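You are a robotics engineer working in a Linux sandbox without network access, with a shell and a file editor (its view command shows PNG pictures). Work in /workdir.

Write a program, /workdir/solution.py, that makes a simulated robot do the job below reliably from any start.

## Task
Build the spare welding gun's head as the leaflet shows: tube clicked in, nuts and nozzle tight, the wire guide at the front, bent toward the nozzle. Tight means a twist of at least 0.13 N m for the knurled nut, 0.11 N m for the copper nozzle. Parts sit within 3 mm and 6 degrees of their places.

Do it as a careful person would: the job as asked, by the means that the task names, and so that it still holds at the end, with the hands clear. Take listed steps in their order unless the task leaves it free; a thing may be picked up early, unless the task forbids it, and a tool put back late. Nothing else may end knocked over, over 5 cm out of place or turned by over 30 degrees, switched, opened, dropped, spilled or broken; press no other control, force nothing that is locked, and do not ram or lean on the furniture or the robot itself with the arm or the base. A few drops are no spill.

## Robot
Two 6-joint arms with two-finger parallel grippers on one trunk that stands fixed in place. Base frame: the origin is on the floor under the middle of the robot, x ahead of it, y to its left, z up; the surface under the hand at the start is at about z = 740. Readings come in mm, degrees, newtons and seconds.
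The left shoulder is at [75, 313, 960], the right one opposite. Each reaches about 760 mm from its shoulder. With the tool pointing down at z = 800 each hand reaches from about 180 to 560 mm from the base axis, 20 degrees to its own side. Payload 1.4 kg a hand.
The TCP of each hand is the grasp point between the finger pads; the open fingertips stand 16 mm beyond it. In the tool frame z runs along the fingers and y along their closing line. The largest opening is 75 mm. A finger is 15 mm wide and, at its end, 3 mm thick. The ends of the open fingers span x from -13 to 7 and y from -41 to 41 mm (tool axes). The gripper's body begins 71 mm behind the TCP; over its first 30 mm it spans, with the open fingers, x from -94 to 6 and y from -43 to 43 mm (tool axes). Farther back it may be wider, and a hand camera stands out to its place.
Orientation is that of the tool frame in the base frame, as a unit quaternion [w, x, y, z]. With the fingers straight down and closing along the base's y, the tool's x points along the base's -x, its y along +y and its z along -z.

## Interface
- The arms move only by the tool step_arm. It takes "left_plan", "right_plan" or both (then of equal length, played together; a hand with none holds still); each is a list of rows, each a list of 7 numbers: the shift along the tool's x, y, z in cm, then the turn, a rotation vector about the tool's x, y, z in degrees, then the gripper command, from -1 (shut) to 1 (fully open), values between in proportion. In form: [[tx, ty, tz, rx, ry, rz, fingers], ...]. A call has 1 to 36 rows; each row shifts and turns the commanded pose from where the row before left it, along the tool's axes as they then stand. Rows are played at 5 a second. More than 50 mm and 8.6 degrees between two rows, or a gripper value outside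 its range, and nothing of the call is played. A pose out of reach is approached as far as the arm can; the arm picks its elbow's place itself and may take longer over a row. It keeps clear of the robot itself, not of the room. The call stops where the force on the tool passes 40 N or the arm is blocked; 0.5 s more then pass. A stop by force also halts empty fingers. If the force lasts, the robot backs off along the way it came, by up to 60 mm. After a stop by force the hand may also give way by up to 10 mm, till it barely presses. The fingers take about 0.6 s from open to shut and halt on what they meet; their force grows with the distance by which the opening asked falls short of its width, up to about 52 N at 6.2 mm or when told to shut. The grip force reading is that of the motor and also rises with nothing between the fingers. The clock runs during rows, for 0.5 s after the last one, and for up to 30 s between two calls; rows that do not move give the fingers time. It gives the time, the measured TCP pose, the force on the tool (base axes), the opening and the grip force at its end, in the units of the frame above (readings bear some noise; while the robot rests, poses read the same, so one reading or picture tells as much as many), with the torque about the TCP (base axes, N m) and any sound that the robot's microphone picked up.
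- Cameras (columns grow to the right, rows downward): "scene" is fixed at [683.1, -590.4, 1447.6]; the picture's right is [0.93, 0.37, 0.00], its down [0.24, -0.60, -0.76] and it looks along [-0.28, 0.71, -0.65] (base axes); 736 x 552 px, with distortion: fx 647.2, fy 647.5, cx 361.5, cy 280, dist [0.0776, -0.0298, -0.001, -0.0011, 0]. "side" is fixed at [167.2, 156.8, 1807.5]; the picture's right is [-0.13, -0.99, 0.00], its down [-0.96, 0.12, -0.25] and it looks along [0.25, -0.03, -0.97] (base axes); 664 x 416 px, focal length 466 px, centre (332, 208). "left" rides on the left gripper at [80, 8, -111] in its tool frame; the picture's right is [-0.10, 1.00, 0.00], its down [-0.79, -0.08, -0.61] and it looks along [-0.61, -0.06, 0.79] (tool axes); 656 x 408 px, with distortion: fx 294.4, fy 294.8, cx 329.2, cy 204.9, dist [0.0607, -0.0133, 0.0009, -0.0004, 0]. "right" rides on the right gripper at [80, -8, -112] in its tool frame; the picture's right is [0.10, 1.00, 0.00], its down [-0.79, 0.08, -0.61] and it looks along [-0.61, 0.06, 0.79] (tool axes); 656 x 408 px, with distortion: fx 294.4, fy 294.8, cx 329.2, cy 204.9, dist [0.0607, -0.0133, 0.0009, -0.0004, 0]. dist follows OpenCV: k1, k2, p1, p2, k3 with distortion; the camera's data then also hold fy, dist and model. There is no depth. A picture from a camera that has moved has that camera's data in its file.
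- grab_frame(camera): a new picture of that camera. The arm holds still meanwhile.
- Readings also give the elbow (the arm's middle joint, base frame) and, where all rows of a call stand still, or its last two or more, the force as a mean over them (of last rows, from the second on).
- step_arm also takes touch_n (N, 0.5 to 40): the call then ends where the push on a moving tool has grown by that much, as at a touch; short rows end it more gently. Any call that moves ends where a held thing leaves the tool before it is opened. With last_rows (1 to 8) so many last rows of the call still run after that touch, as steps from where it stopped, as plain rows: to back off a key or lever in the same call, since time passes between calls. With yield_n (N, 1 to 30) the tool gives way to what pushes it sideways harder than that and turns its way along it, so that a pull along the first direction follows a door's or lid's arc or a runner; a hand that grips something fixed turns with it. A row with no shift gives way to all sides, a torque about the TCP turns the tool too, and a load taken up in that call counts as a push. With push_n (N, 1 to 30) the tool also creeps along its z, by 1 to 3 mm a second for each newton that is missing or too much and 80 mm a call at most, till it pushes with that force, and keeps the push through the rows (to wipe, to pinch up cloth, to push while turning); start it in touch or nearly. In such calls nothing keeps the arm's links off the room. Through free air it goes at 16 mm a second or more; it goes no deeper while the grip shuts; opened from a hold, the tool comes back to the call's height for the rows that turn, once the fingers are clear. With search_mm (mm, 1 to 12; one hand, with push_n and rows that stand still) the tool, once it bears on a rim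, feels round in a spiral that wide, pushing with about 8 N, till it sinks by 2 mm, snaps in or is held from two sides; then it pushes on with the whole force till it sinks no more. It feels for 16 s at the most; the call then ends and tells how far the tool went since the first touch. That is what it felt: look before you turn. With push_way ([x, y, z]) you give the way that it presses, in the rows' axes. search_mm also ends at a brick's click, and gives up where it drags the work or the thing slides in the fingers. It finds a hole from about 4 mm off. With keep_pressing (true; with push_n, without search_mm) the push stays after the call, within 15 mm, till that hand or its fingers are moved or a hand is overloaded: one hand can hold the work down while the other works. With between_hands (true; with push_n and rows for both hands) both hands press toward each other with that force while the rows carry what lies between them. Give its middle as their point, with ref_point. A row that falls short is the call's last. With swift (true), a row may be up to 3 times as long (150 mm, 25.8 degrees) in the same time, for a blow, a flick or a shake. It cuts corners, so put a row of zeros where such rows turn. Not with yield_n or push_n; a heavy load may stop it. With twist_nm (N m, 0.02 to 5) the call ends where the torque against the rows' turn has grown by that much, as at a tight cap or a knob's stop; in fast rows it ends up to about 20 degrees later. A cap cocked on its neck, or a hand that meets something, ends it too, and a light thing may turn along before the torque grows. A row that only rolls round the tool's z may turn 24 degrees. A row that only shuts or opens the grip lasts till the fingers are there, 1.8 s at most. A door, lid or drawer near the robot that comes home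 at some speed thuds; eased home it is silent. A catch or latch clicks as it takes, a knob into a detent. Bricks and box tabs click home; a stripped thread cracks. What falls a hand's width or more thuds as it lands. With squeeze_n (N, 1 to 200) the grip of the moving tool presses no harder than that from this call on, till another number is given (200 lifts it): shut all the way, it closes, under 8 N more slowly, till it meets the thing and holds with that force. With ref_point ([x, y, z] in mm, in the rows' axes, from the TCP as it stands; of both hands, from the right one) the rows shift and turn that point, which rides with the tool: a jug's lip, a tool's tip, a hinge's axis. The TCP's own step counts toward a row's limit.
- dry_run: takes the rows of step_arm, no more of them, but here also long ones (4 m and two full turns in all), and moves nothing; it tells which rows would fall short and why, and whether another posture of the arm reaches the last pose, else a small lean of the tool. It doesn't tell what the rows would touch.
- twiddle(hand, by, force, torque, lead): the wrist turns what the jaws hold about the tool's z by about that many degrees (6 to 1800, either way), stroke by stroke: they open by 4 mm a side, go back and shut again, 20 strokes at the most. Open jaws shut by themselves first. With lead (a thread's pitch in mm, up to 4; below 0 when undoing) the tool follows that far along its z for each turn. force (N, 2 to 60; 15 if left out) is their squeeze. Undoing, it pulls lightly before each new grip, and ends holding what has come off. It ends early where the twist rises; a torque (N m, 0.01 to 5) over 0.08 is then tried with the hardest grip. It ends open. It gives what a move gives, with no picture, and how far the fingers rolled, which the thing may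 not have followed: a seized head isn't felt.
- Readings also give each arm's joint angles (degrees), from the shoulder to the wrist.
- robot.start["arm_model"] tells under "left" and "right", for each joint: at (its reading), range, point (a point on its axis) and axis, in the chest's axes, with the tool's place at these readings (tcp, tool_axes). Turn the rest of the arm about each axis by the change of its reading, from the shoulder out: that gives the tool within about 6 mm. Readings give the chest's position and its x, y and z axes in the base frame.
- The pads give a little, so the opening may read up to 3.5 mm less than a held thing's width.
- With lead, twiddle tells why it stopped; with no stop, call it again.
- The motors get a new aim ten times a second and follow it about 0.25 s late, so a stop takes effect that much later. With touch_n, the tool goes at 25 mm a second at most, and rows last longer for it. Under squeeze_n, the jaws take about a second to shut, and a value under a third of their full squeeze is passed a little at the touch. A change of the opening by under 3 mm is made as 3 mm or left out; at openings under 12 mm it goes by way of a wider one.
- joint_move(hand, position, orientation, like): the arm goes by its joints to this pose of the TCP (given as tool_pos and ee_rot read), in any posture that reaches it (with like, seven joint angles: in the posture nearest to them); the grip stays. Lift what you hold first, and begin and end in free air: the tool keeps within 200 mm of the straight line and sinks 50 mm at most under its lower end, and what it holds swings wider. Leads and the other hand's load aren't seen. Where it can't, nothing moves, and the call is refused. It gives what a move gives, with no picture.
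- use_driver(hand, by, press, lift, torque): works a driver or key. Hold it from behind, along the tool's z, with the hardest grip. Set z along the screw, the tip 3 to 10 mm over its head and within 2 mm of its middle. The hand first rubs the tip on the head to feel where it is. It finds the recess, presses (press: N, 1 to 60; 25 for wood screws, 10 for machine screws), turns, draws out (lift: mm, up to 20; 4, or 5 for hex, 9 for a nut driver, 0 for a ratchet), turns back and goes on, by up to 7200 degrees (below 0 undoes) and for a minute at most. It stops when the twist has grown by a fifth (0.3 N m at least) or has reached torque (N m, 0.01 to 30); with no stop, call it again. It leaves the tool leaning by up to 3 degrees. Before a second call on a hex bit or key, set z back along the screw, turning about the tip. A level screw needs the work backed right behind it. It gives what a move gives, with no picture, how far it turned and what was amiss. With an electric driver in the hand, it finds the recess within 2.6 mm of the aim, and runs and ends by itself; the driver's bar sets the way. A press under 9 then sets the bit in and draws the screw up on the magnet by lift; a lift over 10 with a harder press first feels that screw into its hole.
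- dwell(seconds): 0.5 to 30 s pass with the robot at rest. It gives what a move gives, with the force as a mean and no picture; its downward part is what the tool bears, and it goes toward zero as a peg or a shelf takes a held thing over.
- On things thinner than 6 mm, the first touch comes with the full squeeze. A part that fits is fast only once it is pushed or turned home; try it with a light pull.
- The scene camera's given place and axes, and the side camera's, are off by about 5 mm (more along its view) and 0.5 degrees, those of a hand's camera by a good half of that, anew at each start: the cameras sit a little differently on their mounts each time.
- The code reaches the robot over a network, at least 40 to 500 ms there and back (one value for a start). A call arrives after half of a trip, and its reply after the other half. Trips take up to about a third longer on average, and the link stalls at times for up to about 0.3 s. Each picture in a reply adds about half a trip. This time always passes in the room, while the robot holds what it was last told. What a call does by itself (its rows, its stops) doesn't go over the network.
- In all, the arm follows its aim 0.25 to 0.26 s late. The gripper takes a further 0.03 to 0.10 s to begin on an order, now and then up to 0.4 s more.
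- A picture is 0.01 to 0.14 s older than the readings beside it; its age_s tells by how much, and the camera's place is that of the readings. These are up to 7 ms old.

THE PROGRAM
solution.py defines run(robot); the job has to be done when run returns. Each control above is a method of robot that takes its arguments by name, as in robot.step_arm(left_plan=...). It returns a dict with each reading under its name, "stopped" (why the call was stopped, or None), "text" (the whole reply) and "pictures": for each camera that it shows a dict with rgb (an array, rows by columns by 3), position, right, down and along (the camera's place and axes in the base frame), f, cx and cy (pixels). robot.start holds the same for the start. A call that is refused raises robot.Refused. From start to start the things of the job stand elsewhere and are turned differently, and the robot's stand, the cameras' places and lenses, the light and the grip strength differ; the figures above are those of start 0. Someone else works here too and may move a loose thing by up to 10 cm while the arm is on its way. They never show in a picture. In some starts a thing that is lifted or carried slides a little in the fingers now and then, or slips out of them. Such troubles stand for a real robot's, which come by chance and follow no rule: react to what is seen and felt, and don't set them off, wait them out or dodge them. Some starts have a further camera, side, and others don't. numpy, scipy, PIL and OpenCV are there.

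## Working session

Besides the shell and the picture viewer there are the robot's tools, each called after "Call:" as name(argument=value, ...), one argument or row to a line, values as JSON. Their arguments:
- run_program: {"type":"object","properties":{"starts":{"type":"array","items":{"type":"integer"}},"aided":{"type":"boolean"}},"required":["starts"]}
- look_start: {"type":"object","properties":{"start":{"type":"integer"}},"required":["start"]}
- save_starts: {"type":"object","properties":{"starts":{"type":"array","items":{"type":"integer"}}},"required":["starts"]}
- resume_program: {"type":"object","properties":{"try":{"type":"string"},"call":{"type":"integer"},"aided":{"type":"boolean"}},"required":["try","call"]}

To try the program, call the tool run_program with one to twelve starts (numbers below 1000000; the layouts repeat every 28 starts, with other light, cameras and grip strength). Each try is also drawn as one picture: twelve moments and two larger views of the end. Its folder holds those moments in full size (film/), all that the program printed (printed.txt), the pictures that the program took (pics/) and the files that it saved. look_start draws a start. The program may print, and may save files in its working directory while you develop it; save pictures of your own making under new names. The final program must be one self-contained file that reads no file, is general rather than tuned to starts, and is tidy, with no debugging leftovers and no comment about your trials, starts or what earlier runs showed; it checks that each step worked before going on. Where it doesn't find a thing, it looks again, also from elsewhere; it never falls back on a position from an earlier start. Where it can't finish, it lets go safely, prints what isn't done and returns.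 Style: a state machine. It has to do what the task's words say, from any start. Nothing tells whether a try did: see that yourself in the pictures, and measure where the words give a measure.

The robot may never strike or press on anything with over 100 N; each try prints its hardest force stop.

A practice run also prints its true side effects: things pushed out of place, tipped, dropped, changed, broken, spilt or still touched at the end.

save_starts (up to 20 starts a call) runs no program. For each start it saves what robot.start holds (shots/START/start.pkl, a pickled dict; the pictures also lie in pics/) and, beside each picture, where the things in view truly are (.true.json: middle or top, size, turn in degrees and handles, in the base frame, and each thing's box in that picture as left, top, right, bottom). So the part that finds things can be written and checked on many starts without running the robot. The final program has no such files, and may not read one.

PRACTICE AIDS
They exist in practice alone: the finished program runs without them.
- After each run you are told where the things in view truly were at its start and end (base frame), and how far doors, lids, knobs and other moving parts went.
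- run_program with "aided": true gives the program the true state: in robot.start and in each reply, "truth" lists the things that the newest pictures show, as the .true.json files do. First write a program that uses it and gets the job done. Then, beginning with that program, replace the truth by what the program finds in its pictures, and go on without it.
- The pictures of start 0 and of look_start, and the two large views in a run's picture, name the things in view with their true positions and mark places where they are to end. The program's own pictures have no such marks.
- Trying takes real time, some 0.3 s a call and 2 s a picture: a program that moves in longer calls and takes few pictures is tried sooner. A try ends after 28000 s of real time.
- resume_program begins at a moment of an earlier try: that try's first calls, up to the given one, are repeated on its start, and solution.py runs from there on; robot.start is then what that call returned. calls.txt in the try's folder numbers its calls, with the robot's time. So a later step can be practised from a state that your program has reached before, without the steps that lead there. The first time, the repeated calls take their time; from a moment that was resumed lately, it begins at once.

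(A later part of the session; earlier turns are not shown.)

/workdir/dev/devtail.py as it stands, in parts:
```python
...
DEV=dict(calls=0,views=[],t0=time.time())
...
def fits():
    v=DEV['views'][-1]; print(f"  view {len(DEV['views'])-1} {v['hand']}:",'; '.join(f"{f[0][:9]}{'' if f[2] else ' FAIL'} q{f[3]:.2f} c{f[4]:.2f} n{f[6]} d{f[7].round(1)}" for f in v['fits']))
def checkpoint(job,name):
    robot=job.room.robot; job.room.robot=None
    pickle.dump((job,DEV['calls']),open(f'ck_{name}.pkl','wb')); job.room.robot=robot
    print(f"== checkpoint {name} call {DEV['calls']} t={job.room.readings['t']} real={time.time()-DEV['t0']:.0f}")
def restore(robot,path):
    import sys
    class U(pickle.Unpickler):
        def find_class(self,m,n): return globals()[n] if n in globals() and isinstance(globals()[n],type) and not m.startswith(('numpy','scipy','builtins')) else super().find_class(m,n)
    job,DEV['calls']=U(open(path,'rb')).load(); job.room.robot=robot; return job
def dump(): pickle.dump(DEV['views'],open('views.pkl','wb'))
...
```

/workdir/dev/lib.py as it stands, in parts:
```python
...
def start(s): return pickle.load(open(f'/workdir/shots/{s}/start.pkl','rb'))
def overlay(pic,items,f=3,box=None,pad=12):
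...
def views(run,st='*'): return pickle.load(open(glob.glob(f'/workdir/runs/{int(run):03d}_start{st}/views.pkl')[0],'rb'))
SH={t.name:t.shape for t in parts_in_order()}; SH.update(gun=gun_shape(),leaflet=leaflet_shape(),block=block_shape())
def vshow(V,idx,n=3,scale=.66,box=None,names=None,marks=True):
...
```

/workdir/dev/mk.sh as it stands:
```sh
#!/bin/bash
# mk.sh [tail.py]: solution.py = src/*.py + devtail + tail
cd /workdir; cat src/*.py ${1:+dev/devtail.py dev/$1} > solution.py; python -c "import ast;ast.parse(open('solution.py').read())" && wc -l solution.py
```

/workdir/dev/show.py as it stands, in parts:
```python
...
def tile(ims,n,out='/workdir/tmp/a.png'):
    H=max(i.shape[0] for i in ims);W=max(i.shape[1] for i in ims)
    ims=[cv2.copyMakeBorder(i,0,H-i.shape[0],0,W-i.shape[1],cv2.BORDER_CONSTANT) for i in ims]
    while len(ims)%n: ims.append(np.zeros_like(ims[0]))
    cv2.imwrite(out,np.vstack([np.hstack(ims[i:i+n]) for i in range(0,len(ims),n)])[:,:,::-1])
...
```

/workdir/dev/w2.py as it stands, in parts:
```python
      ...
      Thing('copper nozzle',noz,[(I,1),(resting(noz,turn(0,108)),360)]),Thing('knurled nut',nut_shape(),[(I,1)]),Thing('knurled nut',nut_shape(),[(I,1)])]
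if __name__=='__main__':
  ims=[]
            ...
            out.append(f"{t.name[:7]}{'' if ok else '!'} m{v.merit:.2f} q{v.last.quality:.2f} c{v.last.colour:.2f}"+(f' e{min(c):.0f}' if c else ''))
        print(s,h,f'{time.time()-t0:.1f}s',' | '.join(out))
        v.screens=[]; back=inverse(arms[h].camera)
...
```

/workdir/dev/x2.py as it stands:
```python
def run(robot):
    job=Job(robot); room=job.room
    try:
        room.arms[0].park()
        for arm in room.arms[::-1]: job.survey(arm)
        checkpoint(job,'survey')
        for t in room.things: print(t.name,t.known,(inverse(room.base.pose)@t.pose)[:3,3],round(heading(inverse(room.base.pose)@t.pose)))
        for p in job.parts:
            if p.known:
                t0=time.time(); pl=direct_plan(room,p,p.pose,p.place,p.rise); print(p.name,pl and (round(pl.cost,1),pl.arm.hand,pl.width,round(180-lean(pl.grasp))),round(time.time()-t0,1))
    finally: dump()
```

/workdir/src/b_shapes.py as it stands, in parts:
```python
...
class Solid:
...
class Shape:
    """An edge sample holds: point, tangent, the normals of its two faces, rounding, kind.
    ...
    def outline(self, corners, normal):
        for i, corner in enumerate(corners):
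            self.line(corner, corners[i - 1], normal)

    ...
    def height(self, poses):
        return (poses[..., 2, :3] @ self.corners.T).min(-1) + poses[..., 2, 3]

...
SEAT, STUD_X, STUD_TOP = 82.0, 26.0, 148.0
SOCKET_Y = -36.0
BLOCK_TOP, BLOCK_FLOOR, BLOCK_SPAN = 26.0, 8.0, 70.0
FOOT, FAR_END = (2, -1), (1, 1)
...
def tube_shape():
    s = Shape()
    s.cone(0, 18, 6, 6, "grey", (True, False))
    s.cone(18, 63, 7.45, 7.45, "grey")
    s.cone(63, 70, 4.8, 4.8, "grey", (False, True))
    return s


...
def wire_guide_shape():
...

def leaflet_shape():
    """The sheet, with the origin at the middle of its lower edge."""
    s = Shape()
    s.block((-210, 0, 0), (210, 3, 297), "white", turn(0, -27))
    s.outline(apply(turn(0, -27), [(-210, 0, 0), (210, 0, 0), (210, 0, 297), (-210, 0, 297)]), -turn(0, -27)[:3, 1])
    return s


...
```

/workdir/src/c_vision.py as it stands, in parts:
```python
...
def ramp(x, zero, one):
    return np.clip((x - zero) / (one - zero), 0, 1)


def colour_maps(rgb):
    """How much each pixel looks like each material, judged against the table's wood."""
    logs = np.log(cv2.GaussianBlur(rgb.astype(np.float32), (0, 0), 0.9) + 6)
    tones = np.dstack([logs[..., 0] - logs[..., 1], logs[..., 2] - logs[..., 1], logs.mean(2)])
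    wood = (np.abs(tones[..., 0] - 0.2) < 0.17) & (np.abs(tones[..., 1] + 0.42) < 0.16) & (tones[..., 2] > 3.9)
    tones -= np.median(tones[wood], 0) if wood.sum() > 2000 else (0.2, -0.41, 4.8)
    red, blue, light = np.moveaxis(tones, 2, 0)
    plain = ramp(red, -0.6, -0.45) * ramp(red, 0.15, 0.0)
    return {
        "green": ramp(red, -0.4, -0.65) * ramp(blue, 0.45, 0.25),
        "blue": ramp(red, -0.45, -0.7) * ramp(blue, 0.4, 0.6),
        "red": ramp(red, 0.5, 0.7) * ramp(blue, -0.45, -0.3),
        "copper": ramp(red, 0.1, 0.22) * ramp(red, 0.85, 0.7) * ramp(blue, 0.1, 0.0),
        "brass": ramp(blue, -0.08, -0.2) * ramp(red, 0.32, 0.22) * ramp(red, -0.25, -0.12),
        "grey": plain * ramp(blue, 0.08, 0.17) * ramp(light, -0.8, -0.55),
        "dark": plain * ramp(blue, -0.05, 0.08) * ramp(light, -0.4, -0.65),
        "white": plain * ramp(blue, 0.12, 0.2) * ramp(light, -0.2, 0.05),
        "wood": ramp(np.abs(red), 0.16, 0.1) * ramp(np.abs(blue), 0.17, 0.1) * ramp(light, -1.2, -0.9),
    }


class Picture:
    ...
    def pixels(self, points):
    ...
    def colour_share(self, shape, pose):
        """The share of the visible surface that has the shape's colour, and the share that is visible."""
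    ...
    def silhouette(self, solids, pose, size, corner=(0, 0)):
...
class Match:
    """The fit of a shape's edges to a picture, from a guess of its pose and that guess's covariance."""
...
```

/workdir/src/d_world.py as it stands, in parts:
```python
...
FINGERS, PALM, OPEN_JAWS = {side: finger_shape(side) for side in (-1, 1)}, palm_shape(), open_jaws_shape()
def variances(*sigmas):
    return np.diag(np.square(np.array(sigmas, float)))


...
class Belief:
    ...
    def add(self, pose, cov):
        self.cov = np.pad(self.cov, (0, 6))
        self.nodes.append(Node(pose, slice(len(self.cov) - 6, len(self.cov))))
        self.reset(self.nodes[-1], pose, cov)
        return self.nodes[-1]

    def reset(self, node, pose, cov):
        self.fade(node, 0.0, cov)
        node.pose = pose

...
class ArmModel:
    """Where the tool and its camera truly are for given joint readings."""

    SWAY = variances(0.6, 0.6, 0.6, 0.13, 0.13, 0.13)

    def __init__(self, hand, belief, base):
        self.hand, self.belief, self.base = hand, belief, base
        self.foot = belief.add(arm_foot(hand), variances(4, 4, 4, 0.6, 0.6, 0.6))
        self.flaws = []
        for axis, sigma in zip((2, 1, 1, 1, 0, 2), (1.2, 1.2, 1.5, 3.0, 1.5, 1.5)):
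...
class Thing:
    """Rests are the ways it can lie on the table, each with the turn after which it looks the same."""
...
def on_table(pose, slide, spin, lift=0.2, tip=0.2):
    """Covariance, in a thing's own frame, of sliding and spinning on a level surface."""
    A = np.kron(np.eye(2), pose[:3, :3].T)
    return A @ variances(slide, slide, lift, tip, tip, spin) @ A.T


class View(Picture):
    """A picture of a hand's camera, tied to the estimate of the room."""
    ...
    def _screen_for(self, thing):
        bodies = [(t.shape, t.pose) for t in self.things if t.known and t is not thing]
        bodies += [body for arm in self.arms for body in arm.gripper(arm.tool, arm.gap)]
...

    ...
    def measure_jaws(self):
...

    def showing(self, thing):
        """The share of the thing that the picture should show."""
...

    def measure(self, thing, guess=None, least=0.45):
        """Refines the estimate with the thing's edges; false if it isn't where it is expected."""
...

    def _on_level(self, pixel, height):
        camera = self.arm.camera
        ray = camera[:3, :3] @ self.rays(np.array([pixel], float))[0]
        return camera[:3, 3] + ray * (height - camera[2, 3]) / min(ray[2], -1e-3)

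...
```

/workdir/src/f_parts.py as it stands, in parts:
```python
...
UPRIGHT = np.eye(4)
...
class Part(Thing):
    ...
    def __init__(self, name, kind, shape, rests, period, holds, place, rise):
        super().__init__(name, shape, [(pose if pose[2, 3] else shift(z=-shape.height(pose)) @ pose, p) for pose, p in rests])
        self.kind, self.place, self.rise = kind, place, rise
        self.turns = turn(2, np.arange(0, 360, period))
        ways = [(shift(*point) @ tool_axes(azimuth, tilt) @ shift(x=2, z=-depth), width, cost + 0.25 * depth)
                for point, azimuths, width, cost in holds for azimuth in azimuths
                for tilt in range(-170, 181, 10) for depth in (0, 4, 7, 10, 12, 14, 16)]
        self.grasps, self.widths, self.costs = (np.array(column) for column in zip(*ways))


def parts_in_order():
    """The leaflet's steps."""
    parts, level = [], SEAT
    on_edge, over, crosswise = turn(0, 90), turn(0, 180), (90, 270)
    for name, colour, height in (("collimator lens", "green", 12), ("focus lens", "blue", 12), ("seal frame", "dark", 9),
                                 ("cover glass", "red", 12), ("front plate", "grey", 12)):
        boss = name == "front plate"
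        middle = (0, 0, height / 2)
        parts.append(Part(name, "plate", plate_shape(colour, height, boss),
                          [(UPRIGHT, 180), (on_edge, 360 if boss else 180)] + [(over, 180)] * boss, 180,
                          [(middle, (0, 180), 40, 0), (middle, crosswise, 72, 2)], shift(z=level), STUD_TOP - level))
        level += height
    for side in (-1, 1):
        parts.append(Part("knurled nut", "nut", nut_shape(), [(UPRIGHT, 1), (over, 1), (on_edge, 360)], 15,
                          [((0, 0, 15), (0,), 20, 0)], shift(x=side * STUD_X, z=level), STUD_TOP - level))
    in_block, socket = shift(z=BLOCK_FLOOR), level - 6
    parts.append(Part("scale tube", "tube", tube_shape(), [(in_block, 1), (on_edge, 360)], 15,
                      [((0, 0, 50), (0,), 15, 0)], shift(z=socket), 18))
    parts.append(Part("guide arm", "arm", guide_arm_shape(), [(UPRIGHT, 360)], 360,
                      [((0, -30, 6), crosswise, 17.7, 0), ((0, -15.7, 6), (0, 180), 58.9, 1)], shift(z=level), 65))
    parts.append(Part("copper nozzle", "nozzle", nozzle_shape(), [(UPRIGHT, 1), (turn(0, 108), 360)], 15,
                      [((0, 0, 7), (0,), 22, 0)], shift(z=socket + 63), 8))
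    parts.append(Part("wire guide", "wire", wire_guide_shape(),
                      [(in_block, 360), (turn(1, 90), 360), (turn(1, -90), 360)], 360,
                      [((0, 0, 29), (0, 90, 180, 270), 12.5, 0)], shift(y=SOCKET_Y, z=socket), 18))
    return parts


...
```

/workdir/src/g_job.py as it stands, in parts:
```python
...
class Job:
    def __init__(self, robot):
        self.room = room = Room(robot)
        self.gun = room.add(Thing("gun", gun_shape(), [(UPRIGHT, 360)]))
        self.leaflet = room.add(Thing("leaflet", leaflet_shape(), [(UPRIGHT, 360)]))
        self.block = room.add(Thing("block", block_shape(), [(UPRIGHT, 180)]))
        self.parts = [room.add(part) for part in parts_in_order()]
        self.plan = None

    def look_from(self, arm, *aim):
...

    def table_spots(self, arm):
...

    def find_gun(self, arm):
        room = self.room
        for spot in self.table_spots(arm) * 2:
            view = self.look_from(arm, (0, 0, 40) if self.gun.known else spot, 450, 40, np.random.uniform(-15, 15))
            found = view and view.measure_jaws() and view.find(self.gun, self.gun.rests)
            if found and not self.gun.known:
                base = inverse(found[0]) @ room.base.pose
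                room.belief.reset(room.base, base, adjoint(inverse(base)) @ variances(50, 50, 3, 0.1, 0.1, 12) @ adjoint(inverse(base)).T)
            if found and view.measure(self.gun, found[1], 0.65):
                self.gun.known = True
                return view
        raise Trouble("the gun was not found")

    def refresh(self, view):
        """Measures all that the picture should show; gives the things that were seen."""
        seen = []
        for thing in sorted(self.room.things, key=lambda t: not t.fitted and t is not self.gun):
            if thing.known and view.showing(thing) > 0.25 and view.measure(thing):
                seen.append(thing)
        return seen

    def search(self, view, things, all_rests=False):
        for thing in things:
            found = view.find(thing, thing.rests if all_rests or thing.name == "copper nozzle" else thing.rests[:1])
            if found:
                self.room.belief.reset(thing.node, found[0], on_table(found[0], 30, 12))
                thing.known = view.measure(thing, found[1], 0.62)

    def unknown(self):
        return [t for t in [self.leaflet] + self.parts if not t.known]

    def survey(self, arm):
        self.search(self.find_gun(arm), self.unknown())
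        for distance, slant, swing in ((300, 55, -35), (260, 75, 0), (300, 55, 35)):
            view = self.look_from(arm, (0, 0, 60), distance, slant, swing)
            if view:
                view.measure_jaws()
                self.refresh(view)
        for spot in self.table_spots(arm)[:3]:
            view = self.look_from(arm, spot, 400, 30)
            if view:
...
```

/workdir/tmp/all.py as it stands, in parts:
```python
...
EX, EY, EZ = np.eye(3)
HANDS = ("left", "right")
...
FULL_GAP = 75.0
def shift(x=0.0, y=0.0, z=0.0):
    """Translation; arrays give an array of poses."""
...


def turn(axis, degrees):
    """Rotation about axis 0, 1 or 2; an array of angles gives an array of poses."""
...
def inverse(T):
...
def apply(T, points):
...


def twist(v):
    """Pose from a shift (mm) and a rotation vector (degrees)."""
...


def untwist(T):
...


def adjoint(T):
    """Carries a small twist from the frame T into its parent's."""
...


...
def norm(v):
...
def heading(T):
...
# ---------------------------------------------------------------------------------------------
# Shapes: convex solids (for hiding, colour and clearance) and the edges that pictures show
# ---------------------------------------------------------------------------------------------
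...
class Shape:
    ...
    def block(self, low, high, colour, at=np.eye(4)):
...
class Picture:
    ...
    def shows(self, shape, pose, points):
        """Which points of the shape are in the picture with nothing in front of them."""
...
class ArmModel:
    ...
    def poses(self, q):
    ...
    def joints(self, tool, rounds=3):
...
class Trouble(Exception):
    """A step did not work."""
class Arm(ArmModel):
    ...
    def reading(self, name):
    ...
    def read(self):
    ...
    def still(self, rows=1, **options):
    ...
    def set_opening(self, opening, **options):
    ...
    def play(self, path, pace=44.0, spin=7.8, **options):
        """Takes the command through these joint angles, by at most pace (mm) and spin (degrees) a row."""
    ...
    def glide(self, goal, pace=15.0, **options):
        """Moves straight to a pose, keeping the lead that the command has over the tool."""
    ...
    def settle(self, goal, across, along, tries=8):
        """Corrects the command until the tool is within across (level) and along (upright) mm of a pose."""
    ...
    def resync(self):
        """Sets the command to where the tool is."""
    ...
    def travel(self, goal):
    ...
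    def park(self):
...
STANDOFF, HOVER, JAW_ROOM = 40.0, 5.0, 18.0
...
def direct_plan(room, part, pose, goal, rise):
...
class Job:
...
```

View /workdir/tmp/a.png

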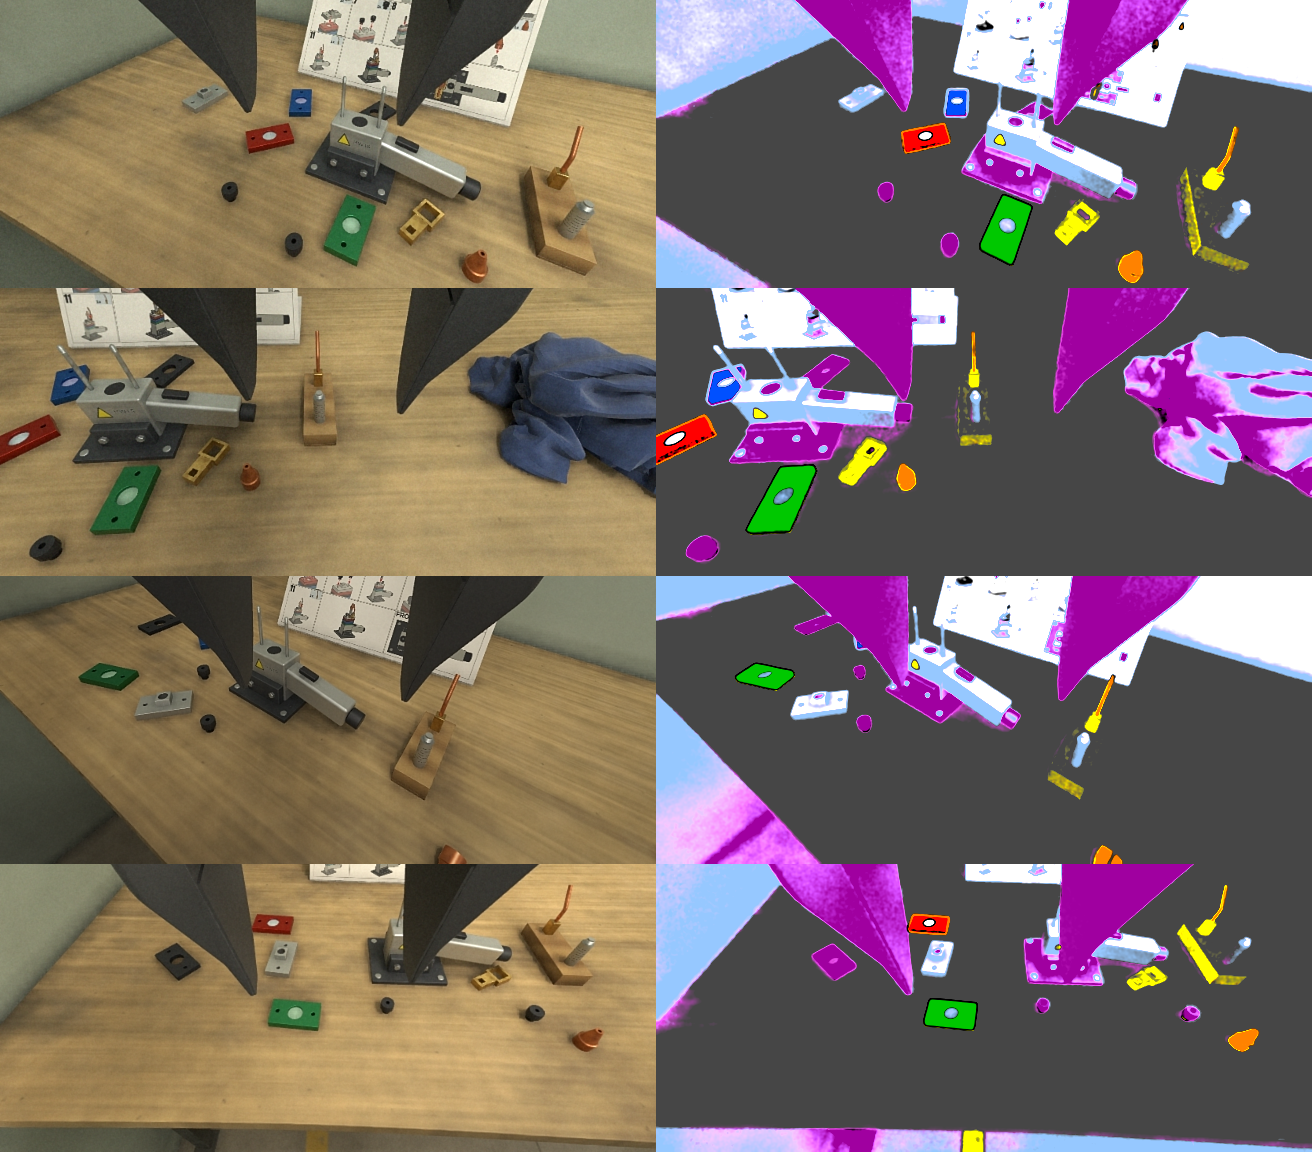

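```bash
cd /workdir; python - <<'EOF'
p='src/c_vision.py'; s=open(p).read()
s=s.replace('plain = ramp(red, -0.6, -0.45) * ramp(red, 0.15, 0.0)','plain = ramp(red, -0.55, -0.42) * ramp(red, 0.15, 0.0) * ramp(blue, 0.72, 0.58)')
s=s.replace('"white": plain * ramp(blue, 0.12, 0.2) * ramp(light, -0.2, 0.05),','"white": plain * ramp(red, -0.24, -0.18) * ramp(blue, 0.12, 0.2) * ramp(light, -0.1, 0.1),')
open(p,'w').write(s)
p='src/d_world.py'; s=open(p).read()
a=s.index('    def _on_level(')
s=s[:a]+'''    def on_level(self, pixels, height):
        camera = self.arm.camera
        rays = self.rays(np.atleast_2d(pixels)) @ camera[:3, :3].T
        return camera[:3, 3] + rays * (height - camera[2, 3]) / np.minimum(rays[:, 2:], -1e-3)

    def _free(self):
        """The pixels in which no known thing can hide the one looked for."""
        hidden = np.zeros(self.size[::-1], np.uint8)
        for shape, pose in self.screens:
            hidden |= self.silhouette([s for s in shape.solids if s.colour != "wood"], pose, self.size)
        return 1 - cv2.dilate(hidden, np.ones((5, 5))).astype(np.float32)

    def _candidates(self, shape, rests):
        """Poses on the table whose outline covers a patch of the shape's colours, the best first."""
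        free = self._free()
        maps = (free * np.max([self.colours[solid.colour] for solid in shape.solids], 0), free,
                free * (1 - np.maximum(self.colours["wood"], self.colours["brass"])))
        blobs = np.uint8(free * self.colours[shape.solids[0].colour] > 0.5)
        _, _, stats, centres = cv2.connectedComponentsWithStats(cv2.morphologyEx(blobs, cv2.MORPH_CLOSE, np.ones((3, 3))))
        found = []
        for area, centre in zip(stats[1:, cv2.CC_STAT_AREA], centres[1:]):
            covers = [c for rest in rests if area > 25 for c in self._covers(shape, *rest, area, centre, maps)]
            found += sorted(covers, key=lambda c: -c[0])[:3]
        return sorted((c for c in found if c[0] > 0.35), key=lambda c: -c[0])

    def _covers(self, shape, rest, period, area, centre, maps):
        camera = self.arm.camera
        points, _, colours = shape.skin
        middle = apply(rest, points[colours == shape.solids[0].colour].mean(0))
        spot = self.on_level(centre, middle[2])[0]
        if norm(spot - camera[:3, 3]) > 750:
            return
        for yaw in np.arange(0, period, 12):
            pose = shift(*spot) @ turn(2, yaw) @ shift(*-middle) @ rest
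            corners = self.pixels(apply(inverse(camera) @ pose, shape.corners))
            corner = np.floor(corners.min(0) - 6)
            size = np.ceil(corners.max(0) + 7 - corner).astype(int)
            mask = self.silhouette(shape.solids, inverse(camera) @ pose, size, corner)
            if size.max() > 600 or not 0.12 < area / (mask.sum() + 1) < 2.5:
                continue
            reach = 3 + size.max() // 5
            ring = cv2.dilate(mask, np.ones((11, 11))) - cv2.dilate(mask, np.ones((3, 3)))
            covered, shown, foreign = (
                cv2.matchTemplate(cv2.warpAffine(image, np.c_[np.eye(2), reach - corner], (size + 2 * reach).tolist()),
                                  np.float32(kernel / kernel.sum()), cv2.TM_CCORR)
                for image, kernel in zip(maps, (mask, mask, ring)))
            _, best, _, place = cv2.minMaxLoc(covered / (0.7 * shown + 0.3) * (1 - 0.9 * foreign))
            best *= min(1, 1.5 * mask.sum() / area)
            yield best, shift(*self.on_level(centre + place - reach, middle[2])[0] - spot) @ pose

    def find(self, thing, rests):
        """Searches the table for a thing; gives its pose and the guess from which to measure it."""
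        self._screen_for(thing)
        best, back = (0.2, None), inverse(self.arm.camera)
        for cover, pose in self._candidates(thing.shape, rests)[:6]:
            eye = inverse(back @ pose)[:3, 3]
            spread = on_table(pose, 0.008 * norm(eye), 7, 1.5, 2.5)
            spread[:3, :3] += np.outer(eye, eye) * 0.02 ** 2
            match = Match(self, thing.shape, back @ pose, spread)
            merit = match.quality * cover * self.colour_share(thing.shape, match.pose)[0]
            if match.samples >= 15 and match.quality > 0.62 and merit > best[0]:
                best = merit, (pose, (match.pose, spread / 9))
        self.merit = best[0]
        return best[1]

    def find_sheet(self, sheet, width):
        """The pose of a sheet that stands on the table, from the line where white meets wood."""
        self._screen_for(sheet)
        rim = (self._free() * self.colours["white"] > 0.5) & (cv2.dilate(self.colours["wood"], np.ones((5, 5))) > 0.8)
        spots = self.on_level(np.argwhere(rim)[:, ::-1], 0)[:, :2]
        spots = spots[norm(spots - self.arm.camera[:2, 3]) < 750]
        best = (60, None)
        for yaw in np.arange(-50, 51.0) if len(spots) else ():
            along, away = (spots @ turn(2, yaw)[:2, :2]).T
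            counts, marks = np.histogram(away, np.arange(-1500, 1500, 3))
            line = marks[np.convolve(counts, np.ones(3), "same").argmax()] + 1.5
            on_line = np.sort(along[np.abs(away - line) < 5])
            if len(on_line) > best[0]:
                ends = on_line[[4, -5]]
                best = len(on_line), turn(2, yaw) @ shift(ends.mean(), line) if abs(np.ptp(ends) - width) < 35 else None
        return best[1]
'''
open(p,'w').write(s)
EOF
cd dev; cat > w3.py <<'EOF'
from lib import *
class Fake:
    def __init__(s,r): s.start=r
def test(data,r,h):
    job=Job(Fake(r)); room=job.room; arm=room.arms[HANDS.index(h)]
    v=View(data,arm,room.belief,room.things,room.arms); out=[]; t0=time.time(); v.measure_jaws()
    f=v.find(job.gun,job.gun.rests)
    if f:
        base=inverse(f[0])@room.base.pose; room.belief.reset(room.base,base,adjoint(inverse(base))@variances(50,50,3,.1,.1,12)@adjoint(inverse(base)).T)
        job.gun.known=v.measure(job.gun,f[1]); out.append(f'gun m{v.merit:.2f} q{v.last.quality:.2f}')
        L=v.find_sheet(job.leaflet,420)
        if L is not None: job.leaflet.node.pose=L; job.leaflet.known=True; out.append(f'leaflet {L[:2,3].round()} {heading(L):.0f}')
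    for t in job.parts[::-1]:
        f=v.find(t,t.rests if t.kind=='nozzle' else t.rests[:1])
        if f:
            room.belief.reset(t.node,f[0],on_table(f[0],30,12)); t.known=v.measure(t,f[1]); out.append(f"{t.name[:6]} m{v.merit:.2f} q{v.last.quality:.2f}")
            if t.kind=='wire': job.block.node.pose=t.pose@shift(0,-35,-8); job.block.known=True
    print(f'{time.time()-t0:.1f}s',' | '.join(out)); v.screens=[]; back=inverse(arm.camera)
    return overlay(v,[(t.shape,back@t.pose) for t in room.things if t.known] or [(OPEN_JAWS,back@arm.tool)],.66,box=(0,0,656,408))
if __name__=='__main__':
    V=views(9,14)+views(9,0)
    ims=[test(V[i]['data'],V[i]['readings'],'right') for i in (0,1,7,11,12,13,14,15,17)]
    for s in (1,7,4):
        d=start(s); ims.append(test(d['pictures']['left'],d,'left'))
    tile(ims,3)
EOF
python w3.py
```

```text
3.0s gun m0.50 q0.87 | leaflet [  9. 200.] 0 | wire g m0.48 q0.76 | copper m0.74 q0.81 | guide  m0.56 q0.81 | scale  m0.25 q0.80 | knurle m0.72 q0.86 | knurle m0.68 q0.84 | front  m0.69 q0.85 | cover  m0.40 q0.83 | seal f m0.35 q0.80 | focus  m0.27 q0.85 | collim m0.53 q0.87
2.7s gun m0.47 q0.86 | wire g m0.32 q0.82 | copper m0.77 q0.88 | guide  m0.64 q0.85 | knurle m0.65 q0.82 | knurle m0.55 q0.80 | cover  m0.42 q0.85 | seal f m0.53 q0.80 | focus  m0.22 q0.78 | collim m0.52 q0.85
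1.1s 
2.9s gun m0.55 q0.87 | leaflet [ 10. 196.] 0 | wire g m0.41 q0.72 | guide  m0.61 q0.86 | knurle m0.73 q0.82 | knurle m0.61 q0.83 | front  m0.35 q0.87 | cover  m0.44 q0.85 | seal f m0.31 q0.83 | focus  m0.30 q0.86 | collim m0.51 q0.86
3.1s gun m0.49 q0.85 | wire g m0.43 q0.79 | copper m0.75 q0.86 | guide  m0.67 q0.82 | scale  m0.21 q0.68 | knurle m0.71 q0.85 | knurle m0.27 q0.67 | cover  m0.34 q0.82 | seal f m0.73 q0.86 | focus  m0.25 q0.82 | collim m0.52 q0.86
1.9s wire g m0.53 q0.79 | cover  m0.42 q0.84 | seal f m0.81 q0.86 | focus  m0.22 q0.83
2.1s gun m0.65 q0.86 | leaflet [ 61. 196.] 7 | wire g m0.50 q0.82 | copper m0.48 q0.85 | knurle m0.60 q0.82 | knurle m0.51 q0.76 | front  m0.70 q0.87 | seal f m0.60 q0.79 | collim m0.48 q0.85
2.0s gun m0.43 q0.66 | copper m0.74 q0.75 | scale  m0.22 q0.68
0.9s 
3.1s gun m0.37 q0.83 | wire g m0.41 q0.72 | copper m0.76 q0.87 | guide  m0.52 q0.81 | knurle m0.47 q0.84 | knurle m0.44 q0.84 | front  m0.68 q0.83 | cover  m0.31 q0.83 | seal f m0.82 q0.87 | collim m0.49 q0.85
2.3s gun m0.47 q0.84 | knurle m0.45 q0.81 | knurle m0.42 q0.80 | front  m0.53 q0.81 | cover  m0.38 q0.89 | seal f m0.70 q0.83 | focus  m0.32 q0.83
2.6s gun m0.43 q0.83 | leaflet [ -7. 218.] -2 | guide  m0.52 q0.82 | scale  m0.21 q0.64 | knurle m0.22 q0.70 | knurle m0.22 q0.67 | front  m0.39 q0.85 | seal f m0.67 q0.86 | collim m0.48 q0.85
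```

View /workdir/tmp/a.png

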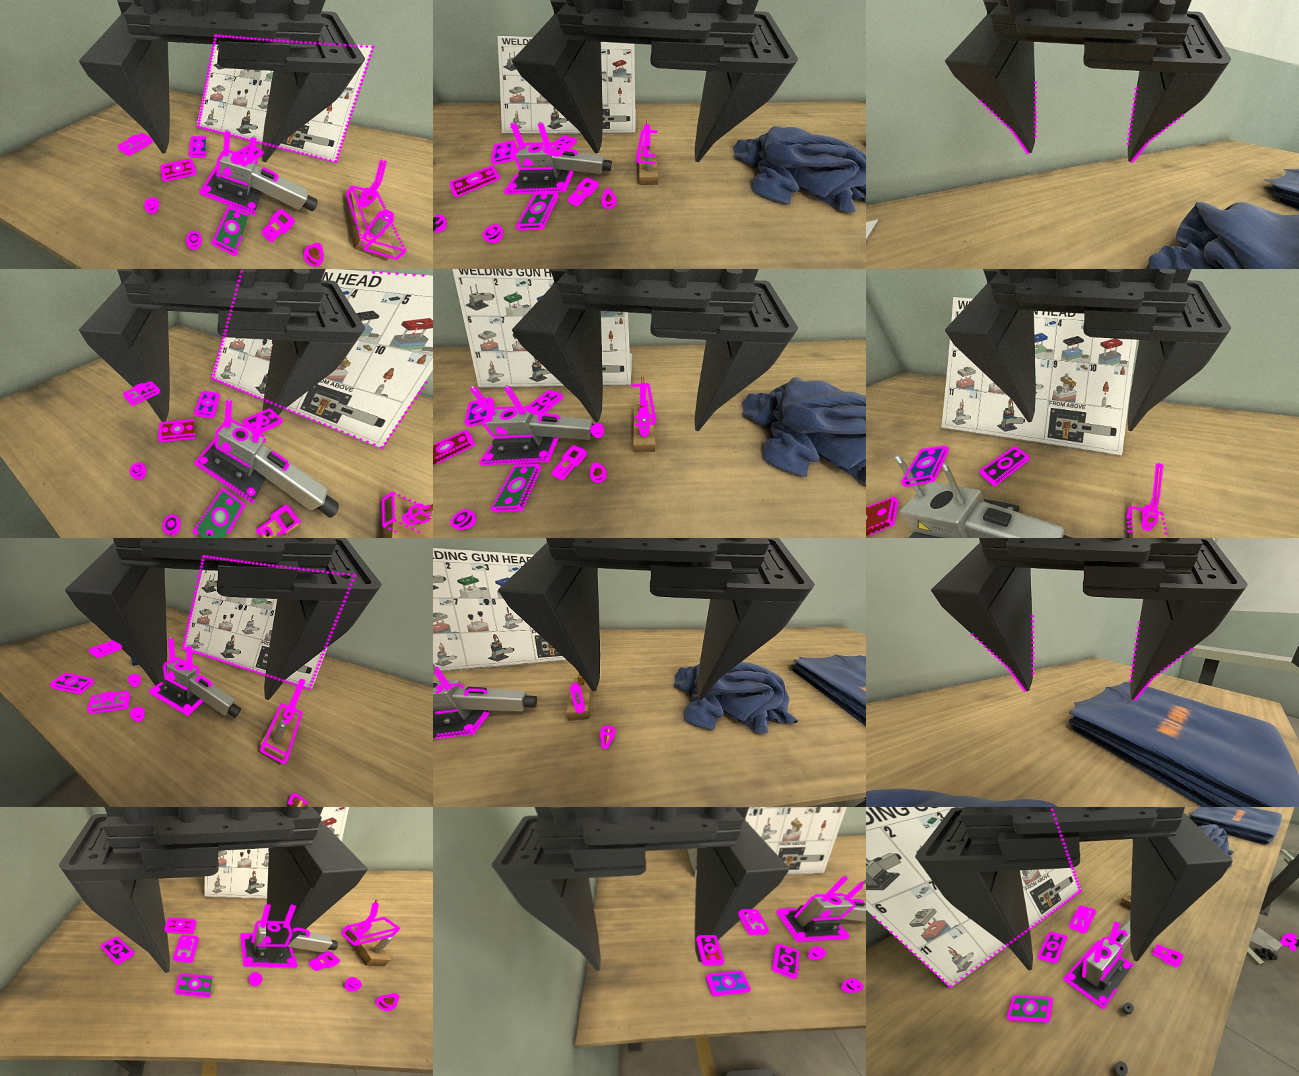

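```bash
cd /workdir; python - <<'EOF'
p='src/b_shapes.py'; s=open(p).read()
s=s.replace('''def leaflet_shape():''','''def stand_shape():
    """The tube and the wire guide as far as they stand out of their block."""
    s = Shape()
    for part, offset in ((tube_shape(), TUBE_IN_BLOCK), (wire_guide_shape(), WIRE_IN_BLOCK)):
        s.solids += [Solid(solid.corners + offset, solid.colour) for solid in part.solids[1:]]
        samples = part.samples + np.pad(offset, (0, 11))
        s.samples = np.vstack([s.samples, samples[samples[:, 2] >= BLOCK_TOP]])
    return s


def leaflet_shape():''')
s=s.replace('BLOCK_TOP, BLOCK_FLOOR, BLOCK_SPAN = 26.0, 8.0, 70.0','BLOCK_TOP, TUBE_IN_BLOCK, WIRE_IN_BLOCK = 26.0, (0, -35, 8), (0, 35, 8)')
s=s.replace('''    s.block((-210, 0, 0), (210, 3, 297), "white", turn(0, -27))
    s.outline(apply(turn(0, -27), [(-210, 0, 0), (210, 0, 0), (210, 0, 297), (-210, 0, 297)]), -turn(0, -27)[:3, 1])
''','''    s.block((-LEAFLET_WIDTH / 2, 0, 0), (LEAFLET_WIDTH / 2, 3, 297), "white", turn(0, -27))
''')
s=s.replace('SOCKET_Y = -36.0\n','SOCKET_Y, LEAFLET_WIDTH = -36.0, 420.0\n')
open(p,'w').write(s)
p='src/d_world.py'; s=open(p).read()
s=s.replace('''        best, back = (0.2, None), inverse(self.arm.camera)
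''','''        vivid = thing.shape.solids[0].colour in ("green", "blue", "red")
        best, back = (0.16 if vivid else 0.3, None), inverse(self.arm.camera)
''')
open(p,'w').write(s)
p='src/f_parts.py'; s=open(p).read()
s=s.replace("[(pose if pose[2, 3] else shift(z=-shape.height(pose)) @ pose, p) for pose, p in rests]","[(shift(z=-shape.height(pose)) @ pose, p) for pose, p in rests]")
s=s.replace("in_block, socket = shift(z=BLOCK_FLOOR), level - 6","socket = level - 6").replace("[(in_block, 1), (on_edge, 360)]","[(on_edge, 360), (UPRIGHT, 1)]").replace("[(in_block, 360), (turn(1, 90), 360), (turn(1, -90), 360)]","[(turn(1, 90), 360), (turn(1, -90), 360)]")
open(p,'w').write(s)
p='src/g_job.py'; s=open(p).read()
a=s.index('    def find_gun(')
s=s[:a]+'''    def find_gun(self, arm):
        room = self.room
        for k, spot in enumerate(self.table_spots(arm) * 2):
            view = self.look_from(arm, (0, 0, 40) if self.gun.known else spot, 450, 40, (0, 15, -15)[k % 3])
            found = view and view.measure_jaws() and view.find(self.gun, self.gun.rests)
            if not found or view.merit < 0.35:
                continue
            if not self.gun.known:
                base = inverse(found[0]) @ room.base.pose
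                about_gun = adjoint(inverse(base))
                room.belief.reset(room.base, base, about_gun @ variances(50, 50, 3, 0.1, 0.1, 12) @ about_gun.T)
            self.gun.known = True
            if view.measure(self.gun, found[1]):
                return view
        raise Trouble("the gun was not found")

    def refresh(self, view):
        """Measures all that the picture should show; gives the things that were seen."""
        seen = []
        for thing in sorted([self.gun] + self.parts, key=lambda t: not t.fitted):
            if thing.known and view.showing(thing) > 0.25 and view.measure(thing):
                seen.append(thing)
        return seen

    def put(self, thing, pose, slide, spin):
        self.room.belief.reset(thing.node, pose, on_table(pose, slide, spin))
        thing.known = True

    def search(self, view, all_rests=False):
        """Looks in a picture for all that is not known yet."""
        if not self.leaflet.known:
            pose = view.find_sheet(self.leaflet, LEAFLET_WIDTH)
            if pose is not None:
                self.put(self.leaflet, pose, 0, 0)
        if not self.block.known:
            found = view.find(self.stand, self.stand.rests)
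            if found:
                self.put(self.stand, found[0], 30, 12)
                if view.measure(self.stand, found[1], 0.6):
                    self.put(self.block, self.stand.pose, 0, 0)
                    self.put(self.tube, self.stand.pose @ shift(*TUBE_IN_BLOCK), 4, 0)
                    self.put(self.wire, self.stand.pose @ shift(*WIRE_IN_BLOCK), 4, 5)
                self.stand.known = False
        for part in self.parts:
            rests = part.rests[:None if all_rests else {"nozzle": 2, "tube": 0, "wire": 0}.get(part.kind, 1)]
            found = not part.known and rests and view.find(part, rests)
            if found:
                self.put(part, found[0], 30, 12)
                part.known = view.measure(part, found[1], 0.62)

    def survey(self, arm):
        self.search(self.find_gun(arm))
        for distance, slant, swing in ((300, 55, -35), (260, 75, 0), (300, 55, 35)):
            view = self.look_from(arm, (0, 0, 60), distance, slant, swing)
            if view:
                view.measure_jaws()
                self.refresh(view)
                self.search(view)
        for spot in self.table_spots(arm)[1:3]:
            view = self.look_from(arm, spot, 400, 30)
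            if view:
                self.refresh(view)
                self.search(view)
        arm.park()
'''
s=s.replace('''        self.parts = [room.add(part) for part in parts_in_order()]
''','''        self.stand = room.add(Thing("stand", stand_shape(), [(UPRIGHT, 360)]))
        self.parts = [room.add(part) for part in parts_in_order()]
        self.tube, self.wire = (next(p for p in self.parts if p.kind == kind) for kind in ("tube", "wire"))
        self.gun.fitted = True
''')
open(p,'w').write(s)
EOF
sed -i 's/block=block_shape())/block=block_shape(),stand=stand_shape())/' dev/lib.py; dev/mk.sh x2.py
```

```text
1348 solution.py
```

Call:
run_program(
  starts=[14,0],
)

```text
start 14: the program ran to its end; ended at 54 s after 27 calls; force stops 0; side effects: none; picture: runs/010_start14/film.png
truly, at the start (base frame, mm): collimator lens middle [397.0, -111.0, 746.0], turned -1.0 degrees; focus lens middle [591.0, 60.0, 746.0], turned -155.0 degrees; seal frame middle [619.0, -79.0, 744.0], turned 155.0 degrees; cover glass middle [485.0, 61.0, 746.0], turned -47.0 degrees; front plate middle [525.0, 230.0, 752.0], turned 168.0 degrees; guide arm middle [439.0, -186.0, 746.0], turned -116.0 degrees; wire guide middle [561.0, -332.0, 800.0], turned -90.0 degrees; knurled nut middle [373.0, 48.0, 750.0], turned 120.0 degrees; knurled nut middle [347.0, -61.0, 750.0], turned -91.0 degrees; scale tube middle [483.0, -332.0, 783.0], turned -90.0 degrees; copper nozzle middle [410.0, -246.0, 758.0], turned -96.0 degrees
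truly, at the end (base frame, mm): collimator lens middle [397.0, -111.0, 746.0], turned -1.0 degrees; focus lens middle [591.0, 60.0, 746.0], turned -155.0 degrees; seal frame middle [619.0, -79.0, 744.0], turned 155.0 degrees; cover glass middle [485.0, 61.0, 746.0], turned -47.0 degrees; front plate middle [525.0, 230.0, 752.0], turned 168.0 degrees; guide arm middle [439.0, -186.0, 746.0], turned -116.0 degrees; wire guide middle [561.0, -332.0, 800.0], turned -90.0 degrees; knurled nut middle [373.0, 48.0, 750.0], turned 120.0 degrees; knurled nut middle [347.0, -61.0, 750.0], turned -91.0 degrees; scale tube middle [483.0, -332.0, 783.0], turned -90.0 degrees; copper nozzle middle [410.0, -246.0, 758.0], turned -96.0 degrees; blue work t-shirt middle [496.0, -709.0, 777.0], its own corners (two of the hem, then the upper outer ends) [[397.0, -749.0, 742.0], [490.0, -675.0, 743.0], [405.0, -595.0, 741.0], [448.0, -765.0, 741.0]], the middle of its top edge [603.0, -606.0, 742.0], 14% lying open
== checkpoint survey call 27 t=54.2 real=75
gun True [487.96 -78.1  740.65] -89
leaflet True [684.45 -81.02 740.55] -90
block True [ 512.28 -324.85  740.74] -90
stand False [ 512.23 -327.62  740.9 ] -90
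collimator lens True [ 387.53 -108.3   740.57] 0
focus lens True [579.04  64.6  740.3 ] 26
seal frame True [608.39 -73.8  740.35] -25
cover glass True [473.    64.83 740.51] -47
front plate True [511.14 233.74 740.5 ] -11
knurled nut True [336.92 -58.65 740.73] -89
knurled nut True [361.34  50.32 740.91] -89
scale tube True [ 476.17 -328.41  748.23] -90
guide arm True [ 443.91 -189.21  740.57] -116
copper nozzle True [ 402.48 -242.89  740.63] -89
wire guide True [ 546.56 -328.    749.13] -89
collimator lens (np.float64(9.2), 'right', np.int64(40), 30) 0.5
focus lens None 0.0
seal frame None 0.0
cover glass (np.float64(16.9), 'right', np.int64(72), 30) 0.3
front plate None 0.3
knurled nut (np.float64(5.6), 'right', np.int64(20), 40) 7.9
knurled nut (np.float64(5.3), 'right', np.int64(20), 40) 7.5
scale tube (np.float64(3.7), 'right', np.int64(15), 40) 6.6
guide arm (np.float64(8.3), 'right', np.float64(17.7), 30) 0.1
copper nozzle (np.float64(8.0), 'right', np.int64(22), 40) 1.6
wire guide (np.float64(7.7), 'right', np.float64(12.5), 30) 0.9

start 0: the program ran to its end; ended at 48 s after 27 calls; force stops 0; side effects: none; picture: runs/010_start0/film.png
truly, at the start (base frame, mm): collimator lens middle [354.0, 302.0, 746.0], turned 110.0 degrees; focus lens middle [538.0, 261.0, 746.0], turned 149.0 degrees; seal frame middle [503.0, 400.0, 744.0], turned 180.0 degrees; cover glass middle [614.0, 359.0, 746.0], turned 39.0 degrees; front plate middle [368.0, 173.0, 752.0], turned -41.0 degrees; guide arm middle [563.0, 161.0, 746.0], turned 60.0 degrees; wire guide middle [561.0, -182.0, 800.0], turned -90.0 degrees; knurled nut middle [448.0, 187.0, 750.0], turned -75.0 degrees; knurled nut middle [378.0, 87.0, 750.0], turned 177.0 degrees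; scale tube middle [483.0, -182.0, 783.0], turned -90.0 degrees; copper nozzle middle [397.0, -244.0, 749.0], turned 171.0 degrees; blue work t-shirt middle [496.0, -558.0, 777.0], its own corners (two of the hem, then the upper outer ends) [[398.0, -598.0, 742.0], [491.0, -525.0, 743.0], [405.0, -445.0, 741.0], [448.0, -615.0, 741.0]], the middle of its top edge [603.0, -456.0, 742.0], 14% lying open
truly, at the end (base frame, mm): collimator lens middle [354.0, 302.0, 746.0], turned 110.0 degrees; focus lens middle [538.0, 261.0, 746.0], turned 149.0 degrees; seal frame middle [503.0, 400.0, 744.0], turned 180.0 degrees; cover glass middle [614.0, 359.0, 746.0], turned 39.0 degrees; front plate middle [368.0, 173.0, 752.0], turned -41.0 degrees; guide arm middle [563.0, 161.0, 746.0], turned 60.0 degrees; wire guide middle [561.0, -182.0, 800.0], turned -90.0 degrees; knurled nut middle [448.0, 187.0, 750.0], turned -75.0 degrees; knurled nut middle [378.0, 87.0, 750.0], turned 177.0 degrees; scale tube middle [483.0, -182.0, 783.0], turned -90.0 degrees; copper nozzle middle [397.0, -244.0, 749.0], turned 171.0 degrees; blue work t-shirt middle [496.0, -558.0, 777.0], its own corners (two of the hem, then the upper outer ends) [[398.0, -598.0, 742.0], [491.0, -525.0, 743.0], [405.0, -445.0, 741.0], [448.0, -615.0, 741.0]], the middle of its top edge [603.0, -456.0, 742.0], 14% lying open
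== checkpoint survey call 27 t=48.0 real=67
gun True [482.    64.12 741.01] -90
leaflet True [681.4  -10.86 740.86] -82
block True [ 500.98 -185.87  740.94] -90
stand False [ 500.94 -185.85  740.94] -90
collimator lens True [339.62 298.38 741.19] -70
focus lens True [522.42 256.31 740.84] -31
seal frame True [488.06 395.82 741.19] -1
cover glass True [599.38 354.34 740.65] 39
front plate True [353.06 169.65 740.84] -41
knurled nut True [361.97  83.48 741.07] -90
knurled nut True [432.44 183.6  740.99] -90
scale tube True [ 465.96 -185.58  748.94] -90
guide arm True [533.66 164.27 740.95] 60
copper nozzle True [ 386.81 -238.9   755.84] -3
wire guide True [ 536.09 -186.1   749.03] -89
collimator lens (np.float64(9.6), 'left', np.int64(40), 30) 0.5
focus lens (np.float64(8.7), 'left', np.int64(40), 30) 0.3
seal frame (np.float64(9.5), 'left', np.int64(40), 20) 0.3
cover glass (np.float64(11.6), 'left', np.int64(40), 20) 0.1
front plate (np.float64(10.2), 'left', np.int64(40), 30) 0.5
knurled nut (np.float64(5.3), 'right', np.int64(20), 50) 8.0
knurled nut (np.float64(5.4), 'right', np.int64(20), 50) 5.5
scale tube (np.float64(4.3), 'left', np.int64(15), 60) 7.5
guide arm None 0.1
copper nozzle (np.float64(6.2), 'right', np.int64(22), 80) 1.2
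wire guide (np.float64(7.5), 'right', np.float64(12.5), 50) 0.8
```

```bash
cd /workdir; tail -3 runs/010_start0/calls.txt; cat >> src/g_job.py <<'EOF'

    def check(self, arm):
        """Takes a picture from where the arm is and measures all that it shows."""
        return self.refresh(self.room.view(arm))

    def take(self, part, plan):
        arm = plan.arm
        arm.opening = min(plan.width + JAW_ROOM, FULL_GAP)
        arm.travel(arm.joints(part.pose @ plan.grasp @ shift(z=-STANDOFF)))
        if part not in self.check(arm):
            raise Trouble(f"the {part.name} is not where it was")
        tool = part.pose @ plan.grasp
        arm.glide(tool @ shift(z=-14))
        arm.settle(tool @ shift(z=-14), 1.0, 3.0)
        arm.glide(tool, 8)
        arm.settle(tool, 1.5, 1.0)
        arm.set_opening(0, squeeze_n=30)
        arm.still(2)
        if abs(arm.gap - plan.width + 1) > 3.5:
            raise Trouble(f"the {part.name} is not between the fingers")
        off = untwist(inverse(part.pose @ plan.grasp) @ arm.tool) * [1, 0, 1, 0, 1, 0]
        grasp = plan.grasp @ twist(off)
        self.room.belief.reset(part.node, inverse(grasp), adjoint(grasp) @ variances(1.5, 0.3, 1.5, 0.7, 3, 0.7) @ adjoint(grasp).T)
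        part.holder, arm.load = arm, part
        arm.glide(shift(z=30) @ arm.tool)

    def hold_at(self, part, pose):
        """The tool pose that brings a held part to a pose."""
        return pose @ inverse(part.node.pose)

    def let_go(self, part, opening):
        arm = part.holder
        pose = part.pose
        arm.set_opening(opening)
        part.holder = arm.load = None
        self.room.belief.reset(part.node, pose, variances(1, 1, 1, 1, 1, 1))
EOF
cat > dev/x3.py <<'EOF'
def show(arm,part,goal,tag=''):
    d=untwist(inverse(goal)@part.pose); lead=arm.poses(arm.command)[-1][:3,3]-arm.tool[:3,3]
    print(f"[{DEV['calls']}] {tag:8s} off {d.round(1)} lead {lead.round(1)} F {arm.reading('wrist_force')} gap {arm.gap}")
def run(robot):
    job=restore(robot,'/workdir/runs/010_start0/ck_survey.pkl'); room=job.room
    try:
        for part in job.parts[:5]:
            plan=direct_plan(room,part,part.pose,part.place,part.rise); arm=plan.arm
            job.take(part,plan); fits(); print(part.name,'gap',arm.gap,arm.reading('finger_force'),'off',untwist(part.node.pose@plan.grasp))
            top=shift(z=plan.rise)@plan.goal
            arm.travel(arm.joints(job.hold_at(part,shift(z=14)@top))); show(arm,part,top,'arrive')
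            job.check(arm); fits(); show(arm,part,top,'seen'); print('  off',untwist(part.node.pose@plan.grasp))
            arm.glide(job.hold_at(part,shift(z=4)@top)); show(arm,part,top,'glide')
            print(arm.settle(job.hold_at(part,shift(z=4)@top),0.8,2)); show(arm,part,top,'settled')
            job.check(arm); fits(); show(arm,part,top,'seen')
            print(arm.settle(job.hold_at(part,shift(z=3)@top),0.6,2)); show(arm,part,top,'settled')
            for k in range(5):
                arm.play([arm.command+arm.joints(shift(z=-3)@arm.tool)-arm.q],3); show(arm,part,top,'down')
            if part.pose[2,3]>top[2,3]-4:
                way=arm.tool[:3,:3].T@-EZ
                arm.still(2,push_n=5,search_mm=3,push_way=way.tolist()); print(room.readings['text'][:300]); show(arm,part,top,'search'); arm.resync()
            arm.glide(job.hold_at(part,shift(z=4)@plan.goal),8); show(arm,part,plan.goal,'glide')
            for k in range(5):
                arm.play([arm.command+arm.joints(shift(z=-2)@arm.tool)-arm.q],3); show(arm,part,plan.goal,'down')
            job.check(arm); fits(); show(arm,part,plan.goal,'seen')
            job.let_go(part,plan.width+14); show(arm,part,plan.goal,'open'); part.fitted=True
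            arm.glide(arm.tool@shift(z=-40)); job.check(arm); fits(); show(arm,part,plan.goal,'left')
            checkpoint(job,part.name.split()[0])
    finally: dump()
EOF
dev/mk.sh x3.py
```

```text
25 45.1 s step_arm
26 45.2 s grab_frame
27 48.0 s step_arm
1402 solution.py
```

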